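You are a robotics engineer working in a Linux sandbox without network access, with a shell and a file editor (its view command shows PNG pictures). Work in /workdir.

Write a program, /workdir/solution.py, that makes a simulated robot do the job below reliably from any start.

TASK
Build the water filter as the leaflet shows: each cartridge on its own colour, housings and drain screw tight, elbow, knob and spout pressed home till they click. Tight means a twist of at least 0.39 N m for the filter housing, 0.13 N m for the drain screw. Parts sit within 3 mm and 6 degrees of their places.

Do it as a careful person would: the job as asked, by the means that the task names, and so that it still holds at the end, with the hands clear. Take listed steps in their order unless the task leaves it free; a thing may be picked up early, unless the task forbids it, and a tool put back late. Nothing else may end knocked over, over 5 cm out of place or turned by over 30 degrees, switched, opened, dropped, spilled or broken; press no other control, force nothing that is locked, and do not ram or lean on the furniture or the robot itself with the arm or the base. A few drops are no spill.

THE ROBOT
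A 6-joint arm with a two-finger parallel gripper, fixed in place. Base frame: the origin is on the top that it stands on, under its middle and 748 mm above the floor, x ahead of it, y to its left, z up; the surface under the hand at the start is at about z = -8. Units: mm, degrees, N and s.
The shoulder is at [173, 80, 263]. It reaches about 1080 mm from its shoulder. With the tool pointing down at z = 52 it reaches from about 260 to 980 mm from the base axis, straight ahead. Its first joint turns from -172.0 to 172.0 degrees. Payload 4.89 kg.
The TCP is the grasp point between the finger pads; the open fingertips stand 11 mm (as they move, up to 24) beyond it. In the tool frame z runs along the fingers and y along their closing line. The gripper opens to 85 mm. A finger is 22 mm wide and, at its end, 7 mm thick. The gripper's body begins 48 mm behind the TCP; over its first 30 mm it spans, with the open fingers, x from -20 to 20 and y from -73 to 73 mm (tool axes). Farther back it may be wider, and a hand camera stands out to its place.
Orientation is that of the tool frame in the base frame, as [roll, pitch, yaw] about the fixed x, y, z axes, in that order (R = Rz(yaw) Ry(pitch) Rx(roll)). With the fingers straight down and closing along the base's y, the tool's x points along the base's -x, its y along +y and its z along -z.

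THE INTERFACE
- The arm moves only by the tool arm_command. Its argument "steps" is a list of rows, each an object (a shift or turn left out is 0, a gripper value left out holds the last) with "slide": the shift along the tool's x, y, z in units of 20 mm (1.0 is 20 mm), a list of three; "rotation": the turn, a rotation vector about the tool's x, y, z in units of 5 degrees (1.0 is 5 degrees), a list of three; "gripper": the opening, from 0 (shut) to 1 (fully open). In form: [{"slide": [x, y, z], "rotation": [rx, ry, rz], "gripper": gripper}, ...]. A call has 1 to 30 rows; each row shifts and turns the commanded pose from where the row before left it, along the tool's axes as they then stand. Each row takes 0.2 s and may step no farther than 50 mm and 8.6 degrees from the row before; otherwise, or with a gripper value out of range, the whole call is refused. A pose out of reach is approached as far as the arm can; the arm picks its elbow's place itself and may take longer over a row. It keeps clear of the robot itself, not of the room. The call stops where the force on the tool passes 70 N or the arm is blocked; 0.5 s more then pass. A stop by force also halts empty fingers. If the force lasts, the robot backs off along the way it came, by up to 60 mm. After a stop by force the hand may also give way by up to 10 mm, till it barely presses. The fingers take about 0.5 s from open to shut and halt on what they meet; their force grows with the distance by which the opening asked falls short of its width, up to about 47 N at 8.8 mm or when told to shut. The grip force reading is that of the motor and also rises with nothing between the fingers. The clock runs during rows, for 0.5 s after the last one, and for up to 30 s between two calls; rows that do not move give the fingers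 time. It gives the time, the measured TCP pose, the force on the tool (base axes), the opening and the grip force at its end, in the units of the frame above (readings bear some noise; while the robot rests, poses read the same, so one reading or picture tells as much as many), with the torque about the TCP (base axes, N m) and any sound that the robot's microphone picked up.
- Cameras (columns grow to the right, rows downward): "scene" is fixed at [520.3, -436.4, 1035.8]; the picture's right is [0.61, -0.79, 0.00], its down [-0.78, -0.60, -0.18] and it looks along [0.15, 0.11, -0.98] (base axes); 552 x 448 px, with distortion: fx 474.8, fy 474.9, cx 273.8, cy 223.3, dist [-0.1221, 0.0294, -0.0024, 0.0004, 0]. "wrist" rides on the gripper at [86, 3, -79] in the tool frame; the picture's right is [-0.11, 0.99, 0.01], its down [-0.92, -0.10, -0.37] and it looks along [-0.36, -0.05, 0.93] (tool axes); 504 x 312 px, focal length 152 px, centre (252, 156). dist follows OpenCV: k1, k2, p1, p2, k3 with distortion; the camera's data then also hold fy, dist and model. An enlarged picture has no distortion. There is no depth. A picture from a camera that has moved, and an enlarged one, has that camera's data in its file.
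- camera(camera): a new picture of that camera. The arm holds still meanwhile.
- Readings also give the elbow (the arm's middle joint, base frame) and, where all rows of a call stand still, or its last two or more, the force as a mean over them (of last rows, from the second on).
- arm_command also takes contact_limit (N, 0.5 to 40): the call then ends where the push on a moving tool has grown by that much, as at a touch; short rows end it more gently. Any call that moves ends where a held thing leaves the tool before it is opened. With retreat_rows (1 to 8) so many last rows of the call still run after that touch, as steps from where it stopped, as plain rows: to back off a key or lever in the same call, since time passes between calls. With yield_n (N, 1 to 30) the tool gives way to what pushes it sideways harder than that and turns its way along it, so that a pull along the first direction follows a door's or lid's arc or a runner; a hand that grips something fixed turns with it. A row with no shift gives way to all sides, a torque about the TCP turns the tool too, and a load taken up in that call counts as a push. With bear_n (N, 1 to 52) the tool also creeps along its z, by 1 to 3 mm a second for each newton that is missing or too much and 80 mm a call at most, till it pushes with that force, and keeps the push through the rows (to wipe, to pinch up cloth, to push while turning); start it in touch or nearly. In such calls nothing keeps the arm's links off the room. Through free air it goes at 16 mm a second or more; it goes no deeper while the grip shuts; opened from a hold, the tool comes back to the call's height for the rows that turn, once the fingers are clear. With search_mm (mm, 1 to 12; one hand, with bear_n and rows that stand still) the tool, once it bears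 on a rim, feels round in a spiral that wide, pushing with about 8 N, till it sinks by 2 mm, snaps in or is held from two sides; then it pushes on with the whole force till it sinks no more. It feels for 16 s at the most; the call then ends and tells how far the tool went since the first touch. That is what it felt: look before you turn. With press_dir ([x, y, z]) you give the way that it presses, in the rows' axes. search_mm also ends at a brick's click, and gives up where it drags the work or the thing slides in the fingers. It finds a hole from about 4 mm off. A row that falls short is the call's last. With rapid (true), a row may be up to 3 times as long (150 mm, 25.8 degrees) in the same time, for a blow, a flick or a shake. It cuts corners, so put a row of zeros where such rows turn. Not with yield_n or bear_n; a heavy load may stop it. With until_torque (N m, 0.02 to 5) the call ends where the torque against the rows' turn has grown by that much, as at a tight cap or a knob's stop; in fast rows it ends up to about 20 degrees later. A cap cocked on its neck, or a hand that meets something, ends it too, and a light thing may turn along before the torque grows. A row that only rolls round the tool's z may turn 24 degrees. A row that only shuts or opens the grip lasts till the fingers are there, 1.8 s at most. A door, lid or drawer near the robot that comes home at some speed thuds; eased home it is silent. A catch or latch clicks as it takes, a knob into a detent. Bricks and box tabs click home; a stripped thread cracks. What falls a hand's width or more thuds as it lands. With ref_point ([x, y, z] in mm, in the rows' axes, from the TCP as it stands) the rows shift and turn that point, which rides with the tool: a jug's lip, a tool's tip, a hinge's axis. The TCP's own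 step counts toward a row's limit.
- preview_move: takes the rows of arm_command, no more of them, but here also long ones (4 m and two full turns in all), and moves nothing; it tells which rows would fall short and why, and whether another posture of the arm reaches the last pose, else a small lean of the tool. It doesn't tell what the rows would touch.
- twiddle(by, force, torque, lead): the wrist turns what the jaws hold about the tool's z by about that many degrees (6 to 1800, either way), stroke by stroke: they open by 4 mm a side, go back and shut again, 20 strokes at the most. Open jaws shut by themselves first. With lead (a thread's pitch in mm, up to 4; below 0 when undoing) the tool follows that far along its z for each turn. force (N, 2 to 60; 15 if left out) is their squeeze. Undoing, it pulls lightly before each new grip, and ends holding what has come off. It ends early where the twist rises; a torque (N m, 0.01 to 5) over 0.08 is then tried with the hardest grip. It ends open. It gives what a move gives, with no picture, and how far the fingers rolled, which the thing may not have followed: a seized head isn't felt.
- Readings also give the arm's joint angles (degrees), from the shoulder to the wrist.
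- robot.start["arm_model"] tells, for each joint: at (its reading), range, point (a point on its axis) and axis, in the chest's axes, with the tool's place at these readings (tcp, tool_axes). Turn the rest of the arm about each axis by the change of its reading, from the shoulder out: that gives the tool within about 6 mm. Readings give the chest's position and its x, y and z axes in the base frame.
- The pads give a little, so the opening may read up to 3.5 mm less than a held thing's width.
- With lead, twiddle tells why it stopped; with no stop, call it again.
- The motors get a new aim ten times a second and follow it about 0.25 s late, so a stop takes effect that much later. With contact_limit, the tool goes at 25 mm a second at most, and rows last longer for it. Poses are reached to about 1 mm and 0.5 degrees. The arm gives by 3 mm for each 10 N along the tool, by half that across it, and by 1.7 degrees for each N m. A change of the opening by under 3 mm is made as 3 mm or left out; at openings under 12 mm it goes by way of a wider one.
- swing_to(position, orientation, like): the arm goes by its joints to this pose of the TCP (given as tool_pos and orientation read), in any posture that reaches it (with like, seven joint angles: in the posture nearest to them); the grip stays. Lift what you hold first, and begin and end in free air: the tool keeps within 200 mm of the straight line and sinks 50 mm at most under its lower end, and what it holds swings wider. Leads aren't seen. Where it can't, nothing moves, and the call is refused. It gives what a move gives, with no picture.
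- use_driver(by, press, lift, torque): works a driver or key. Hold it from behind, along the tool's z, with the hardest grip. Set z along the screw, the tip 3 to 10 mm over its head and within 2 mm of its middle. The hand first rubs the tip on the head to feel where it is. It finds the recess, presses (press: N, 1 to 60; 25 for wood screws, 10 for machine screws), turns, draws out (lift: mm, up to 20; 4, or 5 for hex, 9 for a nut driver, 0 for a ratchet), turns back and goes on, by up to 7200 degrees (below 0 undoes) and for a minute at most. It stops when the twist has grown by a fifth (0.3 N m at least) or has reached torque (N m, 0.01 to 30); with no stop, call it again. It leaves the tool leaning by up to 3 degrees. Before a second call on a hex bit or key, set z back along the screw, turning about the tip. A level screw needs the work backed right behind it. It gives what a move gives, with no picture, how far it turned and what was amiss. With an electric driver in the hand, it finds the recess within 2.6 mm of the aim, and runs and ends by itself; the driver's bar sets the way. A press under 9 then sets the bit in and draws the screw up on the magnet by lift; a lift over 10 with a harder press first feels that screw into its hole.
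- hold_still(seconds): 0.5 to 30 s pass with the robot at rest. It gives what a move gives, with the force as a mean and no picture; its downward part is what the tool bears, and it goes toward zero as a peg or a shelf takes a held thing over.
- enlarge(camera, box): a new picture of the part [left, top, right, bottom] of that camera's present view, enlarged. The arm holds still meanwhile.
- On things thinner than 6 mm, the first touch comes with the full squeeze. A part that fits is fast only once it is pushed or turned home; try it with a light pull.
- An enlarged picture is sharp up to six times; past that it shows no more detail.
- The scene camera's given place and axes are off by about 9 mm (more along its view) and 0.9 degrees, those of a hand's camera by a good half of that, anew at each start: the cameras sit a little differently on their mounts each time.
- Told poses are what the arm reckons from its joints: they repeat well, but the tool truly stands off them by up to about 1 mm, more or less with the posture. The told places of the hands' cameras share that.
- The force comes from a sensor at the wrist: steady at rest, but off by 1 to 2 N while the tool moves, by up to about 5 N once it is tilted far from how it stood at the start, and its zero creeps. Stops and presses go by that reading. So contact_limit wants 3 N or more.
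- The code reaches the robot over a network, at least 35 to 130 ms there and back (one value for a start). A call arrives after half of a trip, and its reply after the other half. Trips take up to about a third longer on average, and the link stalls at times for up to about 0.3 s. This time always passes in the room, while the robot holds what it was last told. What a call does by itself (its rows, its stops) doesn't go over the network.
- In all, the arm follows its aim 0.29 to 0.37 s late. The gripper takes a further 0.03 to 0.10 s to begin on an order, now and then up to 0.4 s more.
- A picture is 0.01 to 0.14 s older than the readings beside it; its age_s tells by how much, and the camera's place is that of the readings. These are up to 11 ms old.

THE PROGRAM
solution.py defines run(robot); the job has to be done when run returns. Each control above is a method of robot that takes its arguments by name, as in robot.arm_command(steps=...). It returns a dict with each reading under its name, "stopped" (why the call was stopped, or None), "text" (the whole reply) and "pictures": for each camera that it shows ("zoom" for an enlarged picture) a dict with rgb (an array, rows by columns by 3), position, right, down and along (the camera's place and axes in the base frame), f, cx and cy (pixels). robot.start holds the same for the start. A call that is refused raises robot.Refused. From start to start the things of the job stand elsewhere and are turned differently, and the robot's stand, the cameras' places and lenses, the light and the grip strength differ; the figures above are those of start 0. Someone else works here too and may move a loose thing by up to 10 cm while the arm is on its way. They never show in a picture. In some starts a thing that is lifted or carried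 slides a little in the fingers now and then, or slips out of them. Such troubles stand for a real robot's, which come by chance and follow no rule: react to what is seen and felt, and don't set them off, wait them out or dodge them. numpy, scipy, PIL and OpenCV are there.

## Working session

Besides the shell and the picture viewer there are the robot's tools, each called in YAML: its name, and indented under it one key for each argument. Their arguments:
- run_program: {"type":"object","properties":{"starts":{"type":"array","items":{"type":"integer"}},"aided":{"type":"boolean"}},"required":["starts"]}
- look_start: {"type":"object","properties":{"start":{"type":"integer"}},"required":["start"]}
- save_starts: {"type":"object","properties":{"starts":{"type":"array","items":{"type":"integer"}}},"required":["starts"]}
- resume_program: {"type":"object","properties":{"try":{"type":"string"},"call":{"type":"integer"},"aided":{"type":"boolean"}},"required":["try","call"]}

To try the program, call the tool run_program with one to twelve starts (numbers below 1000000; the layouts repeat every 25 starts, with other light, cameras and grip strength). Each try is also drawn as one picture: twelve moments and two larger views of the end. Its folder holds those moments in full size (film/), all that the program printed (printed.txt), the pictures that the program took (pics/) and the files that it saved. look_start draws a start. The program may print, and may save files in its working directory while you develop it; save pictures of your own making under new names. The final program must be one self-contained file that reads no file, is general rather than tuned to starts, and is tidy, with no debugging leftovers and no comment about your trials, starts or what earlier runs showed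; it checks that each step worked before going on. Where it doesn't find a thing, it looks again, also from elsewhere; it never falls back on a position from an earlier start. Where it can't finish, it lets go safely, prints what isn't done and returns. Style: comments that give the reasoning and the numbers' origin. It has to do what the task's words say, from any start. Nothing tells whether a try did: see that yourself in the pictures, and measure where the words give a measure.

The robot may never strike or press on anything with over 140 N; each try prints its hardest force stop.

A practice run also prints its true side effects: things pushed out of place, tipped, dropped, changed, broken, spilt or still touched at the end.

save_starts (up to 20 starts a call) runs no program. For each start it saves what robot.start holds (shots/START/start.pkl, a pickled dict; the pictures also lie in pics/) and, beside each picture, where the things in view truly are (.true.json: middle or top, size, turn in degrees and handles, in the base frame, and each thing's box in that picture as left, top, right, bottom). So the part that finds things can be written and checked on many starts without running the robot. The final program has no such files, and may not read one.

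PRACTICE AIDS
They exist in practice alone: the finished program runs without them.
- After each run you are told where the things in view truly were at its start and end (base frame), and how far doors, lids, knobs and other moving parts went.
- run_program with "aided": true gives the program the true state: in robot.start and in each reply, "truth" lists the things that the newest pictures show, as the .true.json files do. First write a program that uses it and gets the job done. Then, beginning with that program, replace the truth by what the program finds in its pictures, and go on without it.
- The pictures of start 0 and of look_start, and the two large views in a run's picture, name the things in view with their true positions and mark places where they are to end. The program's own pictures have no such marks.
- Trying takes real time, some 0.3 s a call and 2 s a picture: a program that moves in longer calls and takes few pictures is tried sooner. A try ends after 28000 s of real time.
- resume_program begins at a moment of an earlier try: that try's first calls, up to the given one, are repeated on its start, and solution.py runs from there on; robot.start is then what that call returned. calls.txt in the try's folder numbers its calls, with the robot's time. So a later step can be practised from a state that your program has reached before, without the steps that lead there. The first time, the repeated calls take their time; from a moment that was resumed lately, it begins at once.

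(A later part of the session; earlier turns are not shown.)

```bash
cd /workdir && cat src/e_search.py src/f_bench.py
```

```text
# How freely a fit may shift and turn a thing along and about x, y and z:
FLAT = (9, 9, 0.01, 0.01, 0.01, 5)  # a large one, flat on the table
RESTING = (9, 9, 0.3, 0.3, 0.3, 20)  # a part on a top of known height
SEATED = (0.8, 0.8, 6, 2, 2, 20)  # a part in its seat
SLIPPED = (3, 0.4, 4, 1, 10, 2)  # a part between the pads, in the tool's axes
LOOSE = (9, 9, 5, 6, 6, 20)


def colour_at(shots, points, solids=()):
    """The median colour of those of the points that the pictures show."""
    colours = np.concatenate([
        shot.colours(shot.project(points[shot.shows(points) & ~hidden(points, shot.eye, solids)])) for shot in shots])
    return np.median(colours, axis=0) if len(colours) else np.full(3, np.nan)


def has_tone(colour, tone):
    """Whether a colour, as a share of white, can be of that tone; the bounds are wide on purpose."""
    red, green, blue = colour
    return {None: True, 'dark': max(colour) < 0.38, 'red': green < 0.68 * red,
            'yellow': blue < 0.8 * green and green < 1.05 * red,
            'light': min(colour) > 0.38 and max(colour) < 1.4 * min(colour)}[tone]


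class Part:
    """One part of the kit, and where it was last seen."""

    def __init__(self, kind, scale, pose=None):
        self.kind, self.scale, self.pose = kind, scale, pose
        self.shape = Shape(kind.rods, scale)
        self.jutting = self.shape.skin[(self.shape.skin[:, 0] > 12 * scale) & (kind.period == 360)]
        self.failed_grasps = []
        self.skews = [0]  # by how much the shutting jaws may turn it
        self.at, self.facing = None, 0.0  # its place on the base, and its heading there
        self.seated = self.fast = False  # whether it is in that place; whether it has clicked or is tight
        self.proud = np.inf  # how far it stands above where it is when home

    @property
    def middle(self):
        return self.pose @ self.shape.middle

    def solids(self, pose=None):
        return [rod.placed(pose or self.pose) for rod in self.shape.rods]

    def twins(self, pose):
        """The poses in which it looks as in this one, as far as they matter to where it is gripped."""
        if self.kind in (RING, KNOB):
            return [pose @ Pose(R=turn(UP * spin)) for spin in range(0, 360, self.kind.period or 15)]
        return [pose] + [pose @ tipped(2 * self.shape.middle[2], 180)] * self.kind.two_ended

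    def rests(self):
        return [Pose(rest.p * self.scale, rest.R) for rest in self.kind.rests]

    def colour(self, pose, shots, solids):
        skin = np.concatenate([rod.skin(3.0) for rod in self.shape.rods if not rod.clear])
        return colour_at(shots, pose @ skin, list(solids) + [rod.placed(pose) for rod in self.shape.rods])

    def guesses(self, rest, places, shots, solids):
        """The likeliest poses in which it rests in that way on one of the places."""
        kind, shape = self.kind, self.shape
        # The part turns about its core, so that the colour there holds for every heading.
        height, radius = np.multiply(kind.core, self.scale)
        core = rest @ (height * UP)
        rest = rest.shifted(core * (-1, -1, 0))
        if kind.tone:
            inner, outer = (standing_out(shots, kind.tone, places, core[2] * UP + size * spokes(count), solids)
                            for size, count in ((radius, 5), (radius + 26, 9)))
            # It is sought where the tone is strongest, and where it is most of an island.
            seeds = {tuple(places[seed] // 16): places[seed] for merit in (inner, np.maximum(inner - outer, 0))
                     for seed in best_apart(merit, places, 24, 6 + len(places) // 6000)}
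            patches = [places[np.linalg.norm(places - seed, axis=1) < 16] for seed in seeds.values()]
        else:
            cells = np.unique(places[:, :2] // 80, axis=0, return_inverse=True)[1].ravel()
            patches = [places[cells == cell] for cell in range(cells.max() + 1)]
        # Headings are tried so closely that no end of the part is off by more than 4 mm.
        sweep = np.linalg.norm((rest @ shape.skin)[:, :2], axis=1).max()
        round_from_above = abs(rest.z[2]) > 0.9 and kind.period < 360
        yaws = [0] if round_from_above else np.arange(0, 360, np.degrees(8 / sweep))
        merits, guesses = [], []
        for patch in patches:
            middle = patch.mean(axis=0)
            poses = [Pose(middle, turn(UP * yaw)) @ rest for yaw in yaws]
            near = in_the_way(solids, shots, middle, 2 * shape.reach + 20)
            if kind.tone and len(poses) > 30:
                # A long part's other end has the same tone, which rules most headings out.
                ends = np.array([pose @ shape.rods[0].circle(0.4, 0.9 * shape.rods[0].radii[0], 15)[0]
                                 for pose in poses])
                contrast = standing_out(shots, kind.tone, ends.reshape(-1, 3), np.zeros((1, 3)), near)
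                poses = [poses[k] for k in np.argsort(-contrast.reshape(len(poses), -1).mean(axis=1))[:24]]
            scores = np.array([line_scores(shape, pose, patch - middle, shots, near) for pose in poses])
            for place in best_apart(scores.max(axis=0), patch, 32, 2):
                merits.append(scores[:, place].max())
                guesses.append(poses[scores[:, place].argmax()].shifted(patch[place] - middle))
        middles = np.reshape([pose @ shape.middle for pose in guesses], (-1, 3))
        return [guesses[best] for best in best_apart(merits, middles, 10, 10)]

    def prop_up(self, pose, eye, shots):
        """The best fit among the raised and tilted poses that look much like this one to the eye."""
        shape, middle = self.shape, pose @ self.shape.middle
        sight = (eye - middle) / (eye - middle)[2]
        step = 48 / np.ceil(shape.reach / 12)
        # An end that rises along the sight line moves aside too, which turns the part.
        poses = [pose.turned(turn(tilt + UP * (yaw + cross(tilt, pose.z) * cross(pose.z, sight))), middle)
                 for tilt in ground_grid((0, 0), 48, 0, step) for yaw in (-0.7 * step, 0, 0.7 * step)]
        shifts = np.concatenate([ground_grid(rise * sight, 10.5, rise) for rise in range(-15, 46, 5)])
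        return seek(shape, poses, shifts, shots, LOOSE)

    def search(self, rest, places, shots, solids, white, propped):
        """(merit, pose) for where it may be on one of the places, at rest in that way or propped up."""
        if propped:
            # In a single view a part that is propped up looks much as it does lying flat.
            finds = [self.prop_up(pose, shot.eye, shots)
                     for shot in shots for pose in self.guesses(rest, places, [shot], ())[:3]]
        else:
            finds = [fit(self.shape, pose, shots, RESTING, 4.0, solids)
                     for pose in self.guesses(rest, places, shots, solids)]
        for pose, share in finds:
            if has_tone(self.colour(pose, shots, solids) / white, self.kind.tone):
                # A single view doesn't tell how high a thing is, so it is easier to deceive.
                yield share * min(0.7 * sum(shot.shows(pose @ self.shape.middle) for shot in shots), 1), pose


def best_apart(scores, points, gap, count):
    """The numbers of the best-scoring points that lie at least that far apart."""
    scores = np.array(scores, float)
    for _ in range(count):
        if scores.any():
            best = scores.argmax()
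            scores[np.linalg.norm(points - points[best], axis=1) < gap] = 0
            yield best


def in_the_way(solids, shots, centre, radius):
    """Those of the solids that may hide some of a ball in one of the pictures."""
    lines = np.concatenate([np.linspace(centre, shot.eye, 30) for shot in shots])
    return [solid for solid in solids if solid.distance(lines).min() < radius + 12]


def find_table_end(shots, frame):
    """A frame on the table's end, x outward, where the wood meets the bluish edging; None if that doesn't show."""
    x, y = np.meshgrid(np.arange(200, 800, 2.0), np.arange(-400, 400, 8.0))
    best = (0.4, None)
    for yaw in np.arange(-12, 12.1, 0.5):
        turned, total, count = frame.turned(turn(UP * yaw)), 0.0, 20
        points = turned @ np.dstack([x, y, 0 * x])
        for shot in shots:
            blue = np.log(shot.colours(shot.project(points)) + 8) @ (-1, 0, 1)
            seen = shot.shows(points)
            seen = seen[:, 3:] & seen[:, :-3]
            total = total + np.sum(seen * np.clip(2 * (blue[:, 3:] - blue[:, :-3]), -1, 1), axis=0)
            count = count + seen.sum(axis=0)
        if np.max(total / count) > best[0]:
            best = np.max(total / count), turned.shifted((x[0, np.argmax(total / count)] + 3) * turned.x)
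    return best[1]


def find_boards(shots, table, white):
    """The leaflets as boxes that take in the stand behind them.

    Any long straight edge may be a board's foot; it is one where, all round the rim, the paper is
    nearly white and lighter than what lies beyond.
    """
    corners = np.array([(x * BOARD_WIDTH / 2, 0, z * BOARD_HEIGHT) for x, z in ((-1, 0), (1, 0), (1, 1), (-1, 1))])
    sides = list(zip(corners, np.roll(corners, -1, axis=0)))
    rim = np.concatenate([np.linspace(a, b, 14)[1:-1] for a, b in sides])
    inward = np.repeat([4 * cross(unit(b - a), EY) for a, b in sides], 12, axis=0)
    light = [cv2.dilate(np.log(TONES['light'](*cv2.split(shot.rgb / white)) + 0.05), np.ones((3, 3), np.uint8))
             for shot in shots]

    def merits(pose, size, shifts, first=None):
        total, count = 0.0, 30
        for shot, image in zip(shots, light):
            inner, outer = (pose @ (size * rim + side * inward)[:first] + shifts[:, None] for side in (1, -1))
            seen = shot.shows(inner) & shot.shows(outer)
            paper, beyond = sample(image, shot.project(inner)), sample(image, shot.project(outer))
            votes = np.where(paper > np.log(0.68), np.clip((paper - beyond) / 0.3, -0.5, 1), -0.5)
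            total, count = total + (seen * votes).sum(axis=1), count + seen.sum(axis=1)
        return total / count

    feet = []
    for shot, image in zip(shots, light):
        lines = cv2.createLineSegmentDetector(scale=0.5).detect((200 + 75 * image).clip(0, 255).astype(np.uint8))[0]
        for rays in shot.rays(np.reshape([] if lines is None else lines, (-1, 2, 2))):
            a, b = shot.eye + rays * (table + 2 - shot.eye[2]) / rays[:, 2:]
            if rays[:, 2].max() < -0.4 and 80 < dist(a, b) < 1.5 * BOARD_WIDTH:
                along = unit(b - a) * np.sign(cross(b - a, a - shot.eye)[2])
                pose = Pose((a + b) / 2, turn(UP * heading(along)) @ turn(-EX * BOARD_LEAN))
                feet.append((merits(pose, dist(a, b) / BOARD_WIDTH, np.zeros((1, 3)), 12)[0], pose))
    guesses, boards = [], []
    for _, pose in sorted(feet, key=lambda foot: -foot[0])[:16]:
        shifts = np.outer(np.arange(-200, 201, 5), pose.x)
        for size in np.arange(0.9, 1.35, 0.02):
            scores = merits(pose, size, shifts)
            guesses.append((scores.max(), pose.shifted(shifts[scores.argmax()]), size))
    for merit, pose, size in sorted(guesses, key=lambda guess: -guess[0]):
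        board = Box(size * corners[0], size * corners[2] + 100 * EY, pose)
        if merit > 0.26 and all(dist(board.middle, other.middle) > BOARD_WIDTH for other in boards):
            boards.append(board)
            board.merit = merit  # DEV
    return boards


# --------------------------------------------------------------------------------------------------
# The bench: what is known to stand where.
# --------------------------------------------------------------------------------------------------

# Tall parts come first, so that what they hide is allowed for when the others are sought.
KIT = [(TUBE, 3), (SPOUT, 1), (RING, 3)] + [(kind, 1) for kind in CARTRIDGES[::-1]] + [
    (HOUSING, 3), (KNOB, 1), (SCREW, 1), (ELBOW, 1)]
BENCH_RADIUS = 620.0  # how far round the base they are sought
PLAIN = 0.44  # a part plainly shows where this share of its outline does; a lookalike gives up to 0.42


class Bench:
    def __init__(self):
        self.base = self.centre = self.rack = self.ridge = self.white = None
        self.scale, self.table = 1.0, 0.0
        self.boards, self.walls, self.discs, self.parts = [], [], [], []
        self.held = self.hold = None  # the part in the jaws, and its pose in the tool frame

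    def set_up(self, base, scale, shots):
        self.base, self.centre, self.scale, self.table = base, base.p, scale, base.p[2]
        # The flat tops of the ports tell what white looks like in this light.
        self.white = colour_at(shots, np.array([self.on_base(port + 7.5 * level(angle), PORT_TOP)
                                                for port in PORTS for angle in (0, 120, 240)]))
        self.boards = find_boards(shots, self.table, self.white)
        self.place_walls(shots)

    def disc_colours(self, shots):
        """The kind of cartridge for each boss: the order in which the discs best show their tones."""
        discs = [np.array([self.on_base(at + 13.4 * level(angle), DISC_TOP) for angle in range(0, 360, 15)])
                 for at in BOSSES]
        logs = [np.log(colour_at(shots, disc, self.solids()) + 8) for disc in discs]
        return max(itertools.permutations(CARTRIDGES),
                   key=lambda kinds: sum(TONES[kind.tone](*log) for kind, log in zip(kinds, logs)))

    def on_base(self, at, height):
        return self.base @ (self.scale * (at + height * UP))

    def seat(self, part, height):
        """The part's pose in its place on the base, with its foot at that height."""
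        return Pose(self.on_base(part.at, height), self.base.R @ turn(UP * part.facing))

    def assembly(self):
        """The shape of the base with all that is on it."""
        return Shape([rod.placed(Pose(), self.scale) for rod in BASE_RODS]
                     + [rod.placed(self.base.inverse()) for part in self.parts if part.seated for rod in part.solids()])

    def move_base(self, pose):
        for part in self.parts:
            if part.seated:
                part.pose = pose @ self.base.inverse() @ part.pose
        self.base = pose

    def tops(self):
        """The flat things that a part can rest on, beside the table."""
        plate = self.base and PLATE.placed(self.base, self.scale)
        return [top for top in (plate, self.rack, self.ridge) if top]

    def solids(self, without=None):
        """All that can hide a part."""
        return (self.boards + self.tops() + [rod.placed(self.base, self.scale) for rod in BASE_RODS if self.base]
                + [solid for part in self.parts if part is not without and part.pose for solid in part.solids()])

    def obstacles(self, without=None):
        """All that the arm can hit: also the table, the walls, and the robot's own stand and foot."""
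        return self.solids(without) + self.walls + [
            Box((-2000, -2000, -2000), (2000, 2000, self.table)), Box((-160, -160, -20), (160, 160, 0)),
            Rod((60, 0, 0), (60, 0, 350), 90)]

    def place_walls(self, shots):
        """The bench is in a corner: one wall is behind the leaflets, the other beyond its right end."""
        if self.boards:
            board = min(self.boards, key=lambda board: dist(board.middle, self.centre))
            frame = Pose(self.centre, turn(UP * heading(board.pose.x)))
            end = find_table_end(shots, frame)
            # In pictures of the room they stand at least 90 mm behind the leaflet and 30 beyond the edging.
            self.walls = [Box((-2000, 50, -2000), (2000, 500, 2000),
                              Pose(board.pose @ (board.half * (0, -1, 1)), (end or frame).R))]
            self.walls += [Box((28, -2000, -2000), (500, 2000, 2000), end)] if end else []

    def floor_at(self, point):
        """The height of the table or the flat top under the point; the ridge is too narrow to count."""
        under = np.r_[point[:2], self.table + 1]
        return max([self.table] + [top.middle[2] + top.half[2] for top in self.tops()
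                                   if top is not self.ridge and top.distance(under) < 0])

    def places(self, centre, radius):
        """Points on the table, or on what stands flat on it, where a part may be."""
        places = ground_grid(centre, radius, self.table)
        for board in self.boards:
            local = board.pose.local(places)
            places = places[(local[:, 1] < -board.half[1]) | (np.abs(local[:, 0]) > board.half[0])]
        for wall in self.walls:
            places = places[wall.distance(places) > 0]
        for top in self.tops():
            places[top.distance(places + UP) < 0, 2] = top.middle[2] + top.half[2]
        return places

    def spare_poses(self, part):
        """The part's usual rests on a roomy spot within easy reach. Other work lies farther from the base."""
        spots = ground_grid(self.centre, 290, self.table, 15)
        room = np.min([solid.distance(spots + 5 * UP) for solid in self.solids(part)], axis=0)
        # The base gets more room than the rest, because it grows tall.
        room = np.minimum(room, self.tops()[0].distance(spots) - 40)
        spot = spots[np.argmax(np.minimum(room, 100) - 0.3 * np.abs(np.linalg.norm(spots, axis=1) - 600))]
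        return [rest.shifted(spot - (rest @ part.shape.middle) * (1, 1, 0)) for rest in part.rests()[:2]]

    def ways_to_rest(self, part, places):
        """(rest, places) for how and where the part may be, first as it comes and then after a fall."""
        kind, scale = part.kind, self.scale
        on_table = np.c_[places[:, :2], np.full(len(places), self.table)]
        if kind is RING:
            yield Pose(), on_table + scale * RIDGE_TOP * UP
        elif kind is TUBE:
            yield Pose(), on_table + scale * RACK_TUBES[0, 2] * UP
        elif kind is SPOUT and self.rack:
            # Its hole is at one end of the rack, and it leans toward its hook there.
            ends = np.abs(self.rack.pose.local(on_table))[:, :2] - scale * RACK_SPOUT[:2]
            yield tipped(0, 4), on_table[np.hypot(*ends.T) < 14] + scale * RACK_SPOUT[2] * UP
        for rest in part.rests():
            yield rest, places

    def can_be(self, part, pose, solids):
        """Whether there is room for the part at that pose. Only an upright one can have its foot in a hole."""
        sunk = np.any([solid.distance(pose @ part.shape.skin) < -2 for solid in solids], axis=0).mean()
        return sunk < 0.07 + 0.18 * (pose.z[2] > 0.9) and all(
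            dist(pose @ part.shape.middle, other.middle) > 20 for other in self.parts
            if other is not part and other.pose and not other.seated)

    def candidates(self, part, shots, places, thorough=False):
        """(merit, pose) for where the part may be: where it plainly shows as that is found, then the rest."""
        solids, finds = self.solids(part), []

        def best_finds(least):
            while finds and max(merit for merit, _ in finds) > least:
                merit, pose = max(finds, key=lambda find: find[0])
                finds[:] = [find for find in finds if dist(find[1] @ part.shape.middle, pose @ part.shape.middle) > 20]
                note('  candidate', part.kind.name, '%.2f' % merit, pose @ part.shape.middle, pose.z[2])  # DEV
                yield merit, pose

        for propped, (rest, spots) in itertools.product((False, True)[:1 + thorough], self.ways_to_rest(part, places)):
            if len(spots):
                finds += [find for find in part.search(rest, spots, shots, solids, self.white, propped)
                          if self.can_be(part, find[1], solids)]
                yield from best_finds(PLAIN if part.kind.tone else 0.8 * PLAIN)
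        yield from best_finds(0.22)

    def take_stock(self, shots):
        """Find the kit's parts round the base. Gives those that didn't show plainly."""
        doubtful = []
        for kind, count in KIT:
            finds = self.candidates(Part(kind, self.scale), shots, self.places(self.base.p, BENCH_RADIUS))
            finds = list(itertools.islice(finds, count))
            if kind is TUBE:
                finds = [(1, pose) for pose in self.find_rack([pose for _, pose in finds], shots)] or finds
            for merit, pose in finds + [(0, None)] * (count - len(finds)):
                self.parts.append(Part(kind, self.scale, pose))
                doubtful += self.parts[-1:] * int(merit < PLAIN)
            if kind is RING and len(finds) > 1:
                self.ridge = self.ridge_under([pose.p for _, pose in finds])
        return doubtful

    def find_rack(self, tubes, shots):
        """Place the rack by any two of its row of tubes, which is on its far side. Gives the row."""
        shape = Shape([TUBE.rods[0].placed(Pose(at)) for at in RACK_TUBES], self.scale)
        slots, finds = RACK_TUBES * self.scale, []
        for (a, b), (first, second) in itertools.product(itertools.permutations(tubes, 2),
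                                                         itertools.combinations(slots, 2)):
            if abs(dist(a.p, b.p) - dist(first, second)) < 6 and cross(a.p - self.base.p, b.p - a.p)[2] > 0:
                axes = turn(UP * heading(b.p - a.p))
                finds.append(fit(shape, Pose(a.p - axes @ first, axes), shots, FLAT))
        pose, share = max(finds, key=lambda find: find[1], default=(None, 0))
        self.rack_merit = sorted({round(find[1], 2) for find in finds})[::-1]  # DEV
        if share < 0.25:
            return []
        self.rack = RACK.placed(pose, self.scale)
        return [Pose(pose @ slot) for slot in slots]

    def ridge_under(self, feet):
        """The ridge is some 20 mm wide and runs through the row of rings."""
        a, b = max(itertools.combinations(feet, 2), key=lambda pair: dist(*pair))
        half = dist(a, b) / 2 + 40
        frame = Pose(np.r_[(a + b)[:2] / 2, self.table], turn(UP * heading(b - a)))
        return Box((-half, -13, 0), (half, 13, RIDGE_TOP * self.scale - 1), frame)
```

```bash
cd /workdir && cat src/g_plan.py src/h_scout.py
```

```text
# --------------------------------------------------------------------------------------------------
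# Planning: how to hold a part, where to look from, and how to get there without touching anything.
# --------------------------------------------------------------------------------------------------

ROOM = 12.0  # more room than this round the hand is no better
STRADDLE = 16.0  # the jaws come down this much wider than what they are to grip
RELEASE = 10.0  # and open by this much to let go
LIFT = 20.0  # a straight lift that frees a part from any hole that it stands in
CLUTTER = 110.0  # a loose thing that has been moved unseen may stand this high over the table
DETOUR = 20.0  # the cost of setting a part down to grip it anew; an easy move costs about 10

Move = collections.namedtuple('Move', 'cost grasp goal')
cost_of = operator.attrgetter('cost')


def slant(tool):
    """The cost of leaning the hand: an upright one grips deepest and sees best."""
    return (angle_between(tool.z, -UP) / 25) ** 2


class Obstacles:
    def __init__(self, solids):
        self.solids = solids
        self.middles = np.reshape([solid.middle for solid in solids], (-1, 3))
        self.reaches = np.reshape([solid.reach for solid in solids], (-1, 1))

    def gaps(self, spheres):
        """How near the spheres come to each of the solids that are close by."""
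        near = cdist(self.middles, spheres[:, :3]) < self.reaches + spheres[:, 3] + 2 * ROOM
        return [(solid.distance(spheres[row, :3]) - spheres[row, 3]).min()
                for solid, row in zip(self.solids, near) if row.any()]


class Grasp:
    """A pose of the tool on a part, and the part's width there."""

    def __init__(self, tool, part_pose, width, cost):
        self.tool, self.width, self.cost = tool, width, cost
        self.hold = tool.inverse() @ part_pose
        self.opening = min(width + STRADDLE, FULL_OPENING)


class Planner:
    def __init__(self, arm, camera, bench):
        self.arm, self.kinematics, self.lens, self.bench = arm, arm.kinematics, camera.lens, bench

    def body(self, opening, load=()):
        """The hand, and the points of what it holds, as spheres in the tool frame."""
        hand = hand_spheres(opening, self.lens)
        # Only the fingertips are meant to come close to things; the rest is also less well measured.
        return np.concatenate([hand + np.outer(hand[:, 2] < -20, (0, 0, 0, 3)),
                               np.c_[np.reshape(load, (-1, 3)), np.ones(len(load))]])

    def gaps(self, pose, q, body, obstacles):
        """The gaps round hand and arm."""
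        body = carried(pose, body)
        arm, links = self.kinematics.bulk(q)
        return np.array(obstacles.gaps(np.concatenate([body, arm + (0, 0, 0, 10)]))
                        + [(link.distance(body[:, :3]) - body[:, 3]).min() for link in links])

    def strain(self, pose, body, obstacles):
        """A cost for being near things and near the joints' limits; infinite where it can't be."""
        q = self.kinematics.joints(pose)
        if q is None:
            return np.inf
        gaps = self.gaps(pose, q, body, obstacles)
        if gaps.min() < 0.5:
            return np.inf
        spare = np.minimum(q - self.kinematics.low, self.kinematics.high - q)
        return (np.sum(np.maximum(ROOM / gaps - 1, 0)) + np.sum(np.maximum(20 - spare, 0) ** 2) / 30
                + abs(q[5]) / 120)

    def height(self, pose, body):
        return (body[:, :3] @ pose.R[2] - body[:, 3]).min() + pose.p[2] - self.bench.table

    def lifted(self, pose, by):
        """The pose that much higher, and drawn in as far as the arm's reach then asks."""
        for inward in np.r_[0, np.geomspace(3, 300, 30)]:
            higher = pose.shifted(by * UP - inward * level(heading(pose.p)))
            if self.kinematics.joints(higher) is not None:
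                return higher
        return pose

    def rise(self, pose, body, height, back=0.0, spacing=15.0):
        """Poses that lead back along the fingers and then up, till all of the body is that high."""
        way = [pose.shifted(-by * pose.z) for by in np.arange(0, back + 1, spacing)]
        climb = height - self.height(way[-1], body)
        count = int(np.ceil(climb / spacing - 0.1))
        return way + [self.lifted(way[-1], climb * (k + 1) / count) for k in range(count)]

    def way_out(self, pose, opening, obstacles, height):
        """The cost and the poses of the better way for the open hand to go from the pose, or to come."""
        body, best = self.body(opening), (np.inf, None)
        for back in (0.0, 45.0):
            worst, way = 0.0, self.rise(pose, body, height, back)
            for at in way:
                worst = max(worst, back / 45 + self.strain(at, body, obstacles))
                if worst >= best[0]:
                    break
            if worst < best[0] or not back:
                best = worst, way
        return best

    def route(self, start, goal, body, obstacles):
        """Poses that lead up, across by the joints, and down to the goal, and whether each is tight."""
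        best = (-np.inf, None)
        for height in ([0] if dist(start.p[:2], goal.p[:2]) < 100 else []) + [CLUTTER + 30, 190, 250, 330]:
            up, down = self.rise(start, body, height, spacing=30), self.rise(goal, body, height, spacing=30)[::-1]
            first, last = (self.kinematics.joints(pose) for pose in (up[-1], down[0]))
            first = self.arm.q if first is None else first
            if last is None:
                continue
            over = [self.kinematics.chain(q)[1] for q in np.linspace(first, last, 21)]
            rows = sum(max(dist(a.p, b.p) / 36, a.angle_to(b) / 6.3) for a, b in zip(over, over[1:]))
            over = [self.kinematics.chain(q)[1] for q in np.linspace(first, last, int(rows) + 2)[1:-1]]
            over = [self.lifted(pose, max(height - self.height(pose, body), 0)) for pose in over]
            # The arm lags and cuts corners on its way across, so it needs more room there.
            way = [(pose, self.least_gap(pose, body, obstacles) - need)
                   for leg, need in ((up[1:] + up[1:][-1:], 1), (over, 18), (down[:1] + down, 1)) for pose in leg]
            least = min(spare for _, spare in way)
            if least > best[0]:
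                best = least, [(pose, spare < 0) for pose, spare in way + way[-1:]]
            if least >= 0:
                break
        if best[0] < -17:
            raise Trouble('no free way there')
        return best[1]

    def least_gap(self, pose, body, obstacles):
        q = self.kinematics.joints(pose)
        return -99.0 if q is None else self.gaps(pose, q, body, obstacles).min()

    def viewpoint(self, points, body, part, earlier, distance):
        """A pose that shows the points, which may be the part's, from another side than the earlier eyes."""
        target, options = points.mean(axis=0), []
        points = points[::len(points) // 40 + 1]
        # These sight lines (in the tool frame) pass the open fingers and lie well inside the picture.
        sights = unit([(-0.3, 0, 1), (0.1, 0, 1), (-0.2, 0.55, 1), (-0.2, -0.55, 1)])
        for azimuth, tilt, sight, far in itertools.product(range(0, 360, 30), range(-45, 46, 15), sights, (1, 1.4)):
            axes = tool_axes(heading(self.arm.pose.y) + azimuth, tilt)
            eye = target - far * distance * axes @ sight
            pose = Pose(eye - axes @ self.lens.p, axes)
            q = self.kinematics.joints(pose)
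            if q is not None:
                alike = sum(max(45 - angle_between(eye - target, other - target), 0) for other in earlier)
                flat = max(angle_between(eye - target, UP) - 30, 0)
                options.append((np.abs(q - self.arm.q).max() / 10 + alike / 2 + flat / 3 + 5 * far, eye, pose))
        solids, obstacles = self.bench.solids(part), Obstacles(self.bench.obstacles(self.bench.held))
        best = (np.inf, None)
        for cost, eye, pose in sorted(options, key=lambda option: option[0]):
            if cost < best[0] and self.height(pose, body) > CLUTTER:
                cost += 30 * hidden(points, eye, solids).mean()
                if cost < best[0] and self.least_gap(pose, body, obstacles) > 20:
                    best = cost, pose
        if best[1] is None:
            raise Trouble('no place to look from')
        return best[1]

    def grasps(self, part, pose, grips):
        """Every way to grip the part at that pose with the jaws level."""
        for (rank, (x, z, width, closing)), twin, skew in itertools.product(enumerate(grips), part.twins(pose), part.skews):
            width, point = width * part.scale, twin @ (part.scale * np.array([x, 0, z]))
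            twin, floor = twin.turned(turn(UP * skew), point), self.bench.floor_at(point)
            first = heading(twin.R.T @ cross(UP, twin.z))
            lines = [level(first + angle) for angle in range(0, 360, 15)] if closing is None else [closing, -closing]
            for line, tilt in itertools.product(lines @ twin.R.T, range(-60, 61, 10)):
                if abs(line[2]) < (0.2 if closing is None else 0.39):
                    axes = tool_axes(heading(line) + 90, tilt)
                    tip = point + GRIP_DEPTH * part.scale * axes[:, 2]
                    # The lower corner of a tilted pad has to stay off what the part lies on.
                    tip[2] = max(tip[2], floor + 1.1 + PAD_WIDTH / 2 * abs(axes[2, 0]))
                    tool = Pose(tip - tip_length(width) * axes[:, 2], axes)
                    failures = sum(tool.angle_to(other) < 25 for other in part.failed_grasps)
                    yield Grasp(tool, twin, width, 2 * rank + slant(tool) + 6 * failures + abs(skew))

    def picks(self, part, pose, grasps, others):
        """Those of the grasps that the hand can get to among the other solids, the best first."""
        around, including = Obstacles(others), Obstacles(others + part.solids(pose))
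        queue = [(grasp.cost, number, 0, grasp) for number, grasp in enumerate(grasps)
                 if self.kinematics.joints(grasp.tool.shifted(LIFT * UP)) is not None]
        # Each further check can only add to a grasp's cost, so it is made only for the best so far.
        heapq.heapify(queue)
        while queue and queue[0][0] < np.inf:
            _, number, checks, grasp = heapq.heappop(queue)
            if checks == 0:
                grasp.cost += self.strain(grasp.tool, self.body(grasp.width), around) / 2
            elif checks == 1:
                grasp.cost += self.way_out(grasp.tool, grasp.opening, including, self.hover(part, pose))[0]
            else:
                yield grasp
                continue
            heapq.heappush(queue, (grasp.cost, number, checks + 1, grasp))

    def hover(self, part, pose):
        """The height from which the hand comes down on a part."""
        return max(CLUTTER, (pose @ part.shape.skin)[:, 2].max() + 20 - self.bench.table)

    def put_cost(self, part, grasp, pose, drop, around):
        """The cost of setting the part down at the pose, from that far above, and leaving it."""
        tool, opening = pose @ grasp.hold.inverse(), grasp.width + RELEASE
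        cost = self.strain(tool.shifted(drop * UP), self.body(opening), around)
        jutting = np.c_[pose @ part.jutting, np.zeros(len(part.jutting))]
        if cost == np.inf or pose.z[2] > 0.9 and min(around.gaps(jutting), default=ROOM) < 6:
            return np.inf
        including = Obstacles(around.solids + part.solids(pose))
        return cost + self.way_out(tool, opening, including, self.hover(part, pose))[0]

    def moves(self, part, pose, goal, drop, any_heading=False):
        """Ways to bring the part from the pose to the goal, the best first."""
        period = 0 if any_heading else part.kind.period
        pivot = goal.p if abs(goal.z[2]) > 0.5 else goal @ part.shape.middle
        grasps = []
        for grasp in self.grasps(part, pose, part.kind.grips):
            # A round part that is laid down is rolled so that the hand comes from above.
            rolls = part.kind.period < 360 and abs(goal.z[2]) < 0.5
            grasp.goal = goal @ Pose(R=turn(-UP * heading(grasp.hold.R[2]) * rolls))
            tool = grasp.goal @ grasp.hold.inverse()
            if tool.z[2] < -0.45 and abs(tool.y[2]) < 0.5:
                grasp.cost += slant(tool)
                grasps.append(grasp)
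        around, known, best = Obstacles(self.bench.obstacles(part)), {}, {}
        for grasp in self.picks(part, pose, grasps, around.solids):
            if best and grasp.cost > min(map(cost_of, best.values())) + 12 * any_heading:
                break
            facing = heading((grasp.goal @ grasp.hold.inverse()).y)
            for spin in np.arange(0, 360, period) if period else np.arange(0, 360, 15) - facing:
                put = grasp.goal.turned(turn(UP * spin), pivot)
                tool = put @ grasp.hold.inverse()
                key = (*np.round(np.r_[tool.p / 2, 20 * tool.x]), len(part.jutting) and round(heading(put.y)))
                if key not in known:
                    known[key] = self.put_cost(part, grasp, put, drop, around)
                cost, sector = grasp.cost + known[key], round(heading(put.x + put.z) / 30) % 12
                if cost < best.get(sector, [np.inf])[0]:
                    best[sector] = Move(cost, grasp, put)
        return sorted(best.values(), key=cost_of)

    def moves_aside(self, part):
        return sorted((move for goal in self.bench.spare_poses(part)
                       for move in self.moves(part, part.pose, goal, LIFT, any_heading=True)), key=cost_of)

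    def move_to_seat(self, part, pose):
        """The best move into the seat. A part that has to face a certain way may get there by stages."""
        seat, drop = self.bench.seat(part, part.kind.rest), part.scale * (part.kind.entry - part.kind.rest) + LIFT
        moves = self.moves(part, pose, seat, drop) + [Move(np.inf, None, None)]
        if part.kind.period == 360 and moves[0].cost > 1.5 * DETOUR:
            wrong = pose.angle_to(seat) if dist(pose.p, seat.p) < 9 else 360
            moves += [Move(cost + DETOUR * (1 + put.angle_to(seat) / 180), grasp, put)
                      for cost, grasp, put in self.moves(part, pose, seat, drop, any_heading=True)
                      if put.angle_to(seat) < wrong - 25]
        return min(moves, key=cost_of)

    def next_move(self, part):
        """The move into the seat, or else one to a spot where the part can be gripped better."""
        best = self.move_to_seat(part, part.pose)
        bearable = (3 + (part.kind.period == 360)) * DETOUR
        for move in self.moves_aside(part) if best.cost > bearable else ():
            if move.cost + bearable < best.cost:
                onward = self.move_to_seat(part, move.goal).cost
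                best = min(best, move._replace(cost=move.cost + DETOUR + onward), key=cost_of)
        if best.cost > 8 * DETOUR and len(part.skews) == 1:
            part.skews = [0, -15, 15, -30, 30]
            return self.next_move(part)
        if best.cost == np.inf:
            raise Trouble('no way to grip it')
        return best

    def pick_cost(self, part, more=()):
        """The cost of just getting hold of the part, perhaps with more solids in the way."""
        grasps = self.grasps(part, part.pose, part.kind.grips) if part.pose else ()
        picks = self.picks(part, part.pose or Pose(), grasps, self.bench.obstacles(part) + list(more))
        return next(map(cost_of, picks), np.inf)

    def hemmed_in(self, part):
        """Whether the part will be much harder to get at once the housings stand on the base."""
        housings = [rod.placed(Pose(self.bench.on_base(at, HOUSING.home)), part.scale)
                    for at in BOSSES for rod in HOUSING.rods]
        return (min(rod.distance(part.middle) for rod in housings) < 150
                and self.pick_cost(part, housings) > self.pick_cost(part) + 2 * DETOUR)

    def way_to_unload(self, part, grasp):
        """The spare pose in which the part, held as it is, is best set down."""
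        around, options = Obstacles(self.bench.obstacles(part)), [Move(np.inf, grasp, None)]
        rolls = range(0, 360, part.kind.period or 30)
        for rest, spin, roll in itertools.product(self.bench.spare_poses(part), range(0, 360, 45), rolls):
            goal = rest.turned(turn(UP * spin), rest @ part.shape.middle) @ Pose(R=turn(UP * roll))
            cost = slant(goal @ grasp.hold.inverse())
            if cost < 8:
                options.append(Move(cost + self.put_cost(part, grasp, goal.shifted(2 * UP), LIFT, around), grasp, goal))
        return min(options, key=cost_of).goal

    def rolls(self, point, opening, obstacles):
        """The widest run of poses, 5 degrees apart, in which the upright hand has room at the point."""
        body, runs = self.body(opening), [[]]
        upright = Pose(point, tool_axes(heading(point) + 180))
        q = self.kinematics.joints(upright)
        for roll in range(-165, 166, 5) if q is not None else ():
            pose = upright @ Pose(R=turn(UP * (roll - q[5])))
            if self.least_gap(pose, body, obstacles) > 0.5:
                runs[-1].append(pose)
            else:
                runs.append([])
        if not any(runs):
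            raise Trouble('no room for the hand there')
        return max(runs, key=len)


# --------------------------------------------------------------------------------------------------
# Looking round: the robot moves its camera to find the base and the parts.
# --------------------------------------------------------------------------------------------------

# Views of the whole bench as heading from the base's, distance and tilt: two of the near half and
# two of the far one. They are taken from above the leaflets, which stand 290 mm high.
OVERVIEWS = [(28, 450, 0), (9, 740, -15), (-16, 770, -20), (-22, 450, 0)]
OVERVIEW_HEIGHT = 420.0
SURE = 0.45  # in a close view, a part is there if this share of its outline is


class Scout:
    def __init__(self, robot):
        self.arm = Arm(robot)
        self.camera, self.bench = Camera(self.arm), Bench()
        self.planner = Planner(self.arm, self.camera, self.bench)

    def body(self):
        part = self.bench.held
        return self.planner.body(self.arm.opening, self.bench.hold @ part.shape.skin if part else ())

    def keep_track(self):
        """Update where the held part is. Jaws that have shut have lost it."""
        bench = self.bench
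        if bench.held:
            bench.held.pose = self.arm.pose @ bench.hold
            if self.arm.opening < 2:
                bench.held = None
                raise Trouble('it has slipped out of the jaws')

    def travel(self, goal):
        arm, bench = self.arm, self.bench
        arm.unloaded()
        way = self.planner.route(arm.pose, goal, self.body(), Obstacles(bench.obstacles(bench.held)))
        # A tight stretch is taken slowly, ready to stop at a touch.
        for tight, stretch in itertools.groupby(way, key=lambda step: step[1]):
            arm.follow([pose for pose, _ in stretch], **({'contact_limit': 12} if tight else {}))
            note('  tight', arm.pose.p) if tight else 0  # DEV
            self.keep_track()
            if arm.stopped:
                raise (Trouble if 'left the tool' in arm.stopped else Blocked)(arm.stopped)

    def overview(self, bearing, radius, tilt):
        self.travel(Pose(radius * level(bearing) + OVERVIEW_HEIGHT * UP, tool_axes(bearing + 180, tilt)))
        return self.camera.panorama()

    def overviews(self):
        return [self.overview(heading(self.bench.base.p) + aside, radius, tilt) for aside, radius, tilt in OVERVIEWS]

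    def survey(self):
        """Find the base, learn the camera's error on it, and take stock of the parts."""
        bench, camera = self.bench, self.camera
        for bearing in (-15, 25, -55, 65):
            shots = [self.overview(bearing, 520, 0)]
            base, scale, share = find_base(shots)
            if share > 0.45:
                break
        else:
            raise Trouble('the filter base is nowhere to be seen')
        bench.base = base
        shots += self.overviews()
        base, scale, camera.correction = calibrate(base, scale, shots, camera.correction, (18, 6, 2))
        bench.set_up(base, scale, shots)
        close = self.round_base()
        base, bench.scale, camera.correction = calibrate(base, scale, shots + close, camera.correction, (9, 2, 1))
        bench.boards = [board.placed(base @ bench.base.inverse()) for board in bench.boards]
        bench.base, bench.table = base, base.p[2]
        bench.discs = bench.disc_colours(close)
        for part in bench.take_stock(shots):
            if not (part.pose and self.inspect(part)):
                self.search(part, shots, bench.places(bench.centre, BENCH_RADIUS))

    def round_base(self):
        """Close views of the base. The camera's offset shows only where the hand turns between them."""
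        bench, planner = self.bench, self.planner
        points = bench.base @ Shape(BASE_RODS, bench.scale).skin
        body, obstacles = self.body(), Obstacles(bench.obstacles())
        shots = []
        for aside, tilt in ((110, 35), (180, 20), (180, -30), (260, -20)):
            axes = tool_axes(heading(bench.base.p) + aside, tilt)
            pose = Pose(points.mean(axis=0) - axes @ (self.camera.lens.p + 280 * unit((-0.1, 0, 1))), axes)
            # The parts aren't found yet; the tallest of them stands 160 mm high.
            pose = planner.rise(pose, body, 185)[-1]
            if planner.least_gap(pose, body, obstacles) > 20:
                self.travel(pose)
                shots.append(self.camera.look(points, 15, 0.6))
        return shots

    def views(self, part, points, distance, pixel_size, count=2):
        """Pictures of the points from several sides."""
        shots = []
        for _ in range(count):
            self.travel(self.planner.viewpoint(points, self.body(), part, [shot.eye for shot in shots], distance))
            shots.append(self.camera.look(points, 15, pixel_size))
        return shots

    def glance(self, part, spread=RESTING):
        """Refine the part's pose in a picture from where the hand is. False if it isn't there."""
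        return self.match(part, [self.camera.look(part.pose @ part.shape.skin)], spread)

    def inspect(self, part):
        """The same, but more freely and from two sides."""
        return self.match(part, self.views(part, part.pose @ part.shape.skin, 230, 0.45), LOOSE)

    def match(self, part, shots, spread):
        solids = self.bench.solids(part)
        pose, share = fit(part.shape, part.pose, shots, spread, 5.0, solids)
        # A long part that has shifted along its axis still has its flanks in place, so look round too.
        other, rival = seek(part.shape, [part.pose], ground_grid((0, 0), 15, 0, 1.2), shots, spread, solids)
        if rival > share + 0.05:
            note('  rival %.2f %.2f' % (share, rival), other.p - pose.p)  # DEV
            pose, share = other, rival
        note('  match', part.kind.name, len(shots), '%.2f' % share, pose @ part.shape.middle - part.middle, '%.1f' % angle_between(pose.z, part.pose.z), _true(part, pose))  # DEV
        if share > SURE:
            part.pose = pose
        return share > SURE

    def search(self, part, shots, places):
        """Take a close look at where these pictures suggest that the part is. False if it isn't there."""
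        part.pose = None
        for _, part.pose in itertools.islice(self.bench.candidates(part, shots, places, thorough=True), 4):
            if self.inspect(part):
                return True
        part.pose = None
        return False

    def find(self, part):
        """Find a part that may not be where it was: there, then round there, then all over the bench."""
        bench = self.bench
        if part.pose:
            places = bench.places(part.middle, 170)
            if self.inspect(part) or self.search(part, self.views(part, places, 330, 1.1, 3), places):
                return
        if not self.search(part, self.overviews(), bench.places(bench.centre, BENCH_RADIUS)):
            raise Trouble('it is nowhere to be seen')

    def sight_base(self):
        """Measure the base anew from where the hand is. False if it had to be sought from elsewhere."""
        bench = self.bench
        shape = bench.assembly()
        solids = [solid for part in bench.parts if part.pose and not part.seated for solid in part.solids()]
        shot = self.camera.look(bench.base @ shape.skin, 15, 0.9)
        pose, share = fit(shape, bench.base, [shot], FLAT, 5.0, solids)
        note('  base %.2f' % share, pose.p - bench.base.p, '%.2f' % pose.angle_to(bench.base), pose.p)  # DEV
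        if share > 0.33:
            bench.move_base(pose)
            return True
        for radius, sweep in ((130, 30), (200, 180)):
            places = ground_grid(bench.base.p, radius + 100, bench.table + 50, 40)
            shots = self.views(None, places, 2 * radius + 120, 1.1)
            poses = [bench.base.turned(turn(UP * yaw)) for yaw in np.arange(-sweep, sweep, 2.5)]
            pose, share = seek(shape, poses, ground_grid((0, 0), radius, 0), shots, FLAT)
            note('  base sought %.2f' % share, pose.p - bench.base.p, '%.2f' % pose.angle_to(bench.base), pose.p)  # DEV
            if share > 0.33:
                bench.move_base(pose)
                return False
        raise Trouble('the base is nowhere to be seen')

    def sight_seat(self, part):
        """The same, and most closely where the part is to go."""
        bench = self.bench
        if not self.sight_base():
            return False
        seat = bench.seat(part, 0)
        guide = Shape(PORT_RODS if part.kind.entry == PORT_TOP else BOSS_RODS, bench.scale)
        shot = self.camera.look(seat @ guide.skin, 8, 0.3)
        solids = [solid for solid in bench.solids() if solid.distance(seat @ guide.skin).max() > 2]
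        pose, share = fit(guide, seat, [shot], (0.7, 0.7, 0.01, 0.01, 0.01, 0.01), 2.0, solids)
        note('  guide %.2f' % share, pose.p - seat.p)  # DEV
        if share > 0.3:
            bench.move_base(bench.base.shifted(pose.p - seat.p))
        return True

    def sight_hold(self):
        """See whether the held part has slid in the jaws, and allow for it."""
        arm, bench = self.arm, self.bench
        part, pose, shape = bench.held, arm.pose @ bench.hold, bench.held.shape
        pads = arm.pose @ Pose((tip_length(arm.opening) - GRIP_DEPTH) * UP)
        shot = self.camera.look(pose @ shape.skin, 15)
        stayed = fit(shape, pose, [shot], np.full(6, 0.3), 1.5, frame=pads)[1]
        slid, share = fit(shape, pose, [shot], SLIPPED, 5.0, frame=pads)
        if stayed < SURE:
            shot = self.camera.look(pose @ shape.skin, 20 + shape.reach, 0.6)
            poses = [pose.turned(turn(angle * pads.y), pads.p) for angle in np.arange(-45, 45, 120 / shape.reach)]
            shifts = ground_grid((0, 0), 18, 0, 1.5)[:, [0, 2, 1]] @ pads.R.T
            slid, share = max((slid, share), seek(shape, poses, shifts, [shot], SLIPPED, frame=pads),
                              key=lambda found: found[1])
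        # One view tells little along its sight lines, so only a shift across them counts.
        before, after = pose @ shape.skin, slid @ shape.skin
        aside = np.linalg.norm(np.cross(after - before, unit(before - shot.eye)), axis=1).max()
        note('  in hand %.2f %.2f aside %.1f' % (stayed, share, aside), arm.pose.R.T @ (slid @ shape.middle - pose @ shape.middle), turn_vector(arm.pose.R.T @ slid.R @ pose.R.T @ arm.pose.R), _true(part, pose), _true(part, slid))  # DEV
        if aside > 1.2 and share > max(stayed + 0.05, 0.3):
            bench.hold = arm.pose.inverse() @ slid
        self.keep_track()
```

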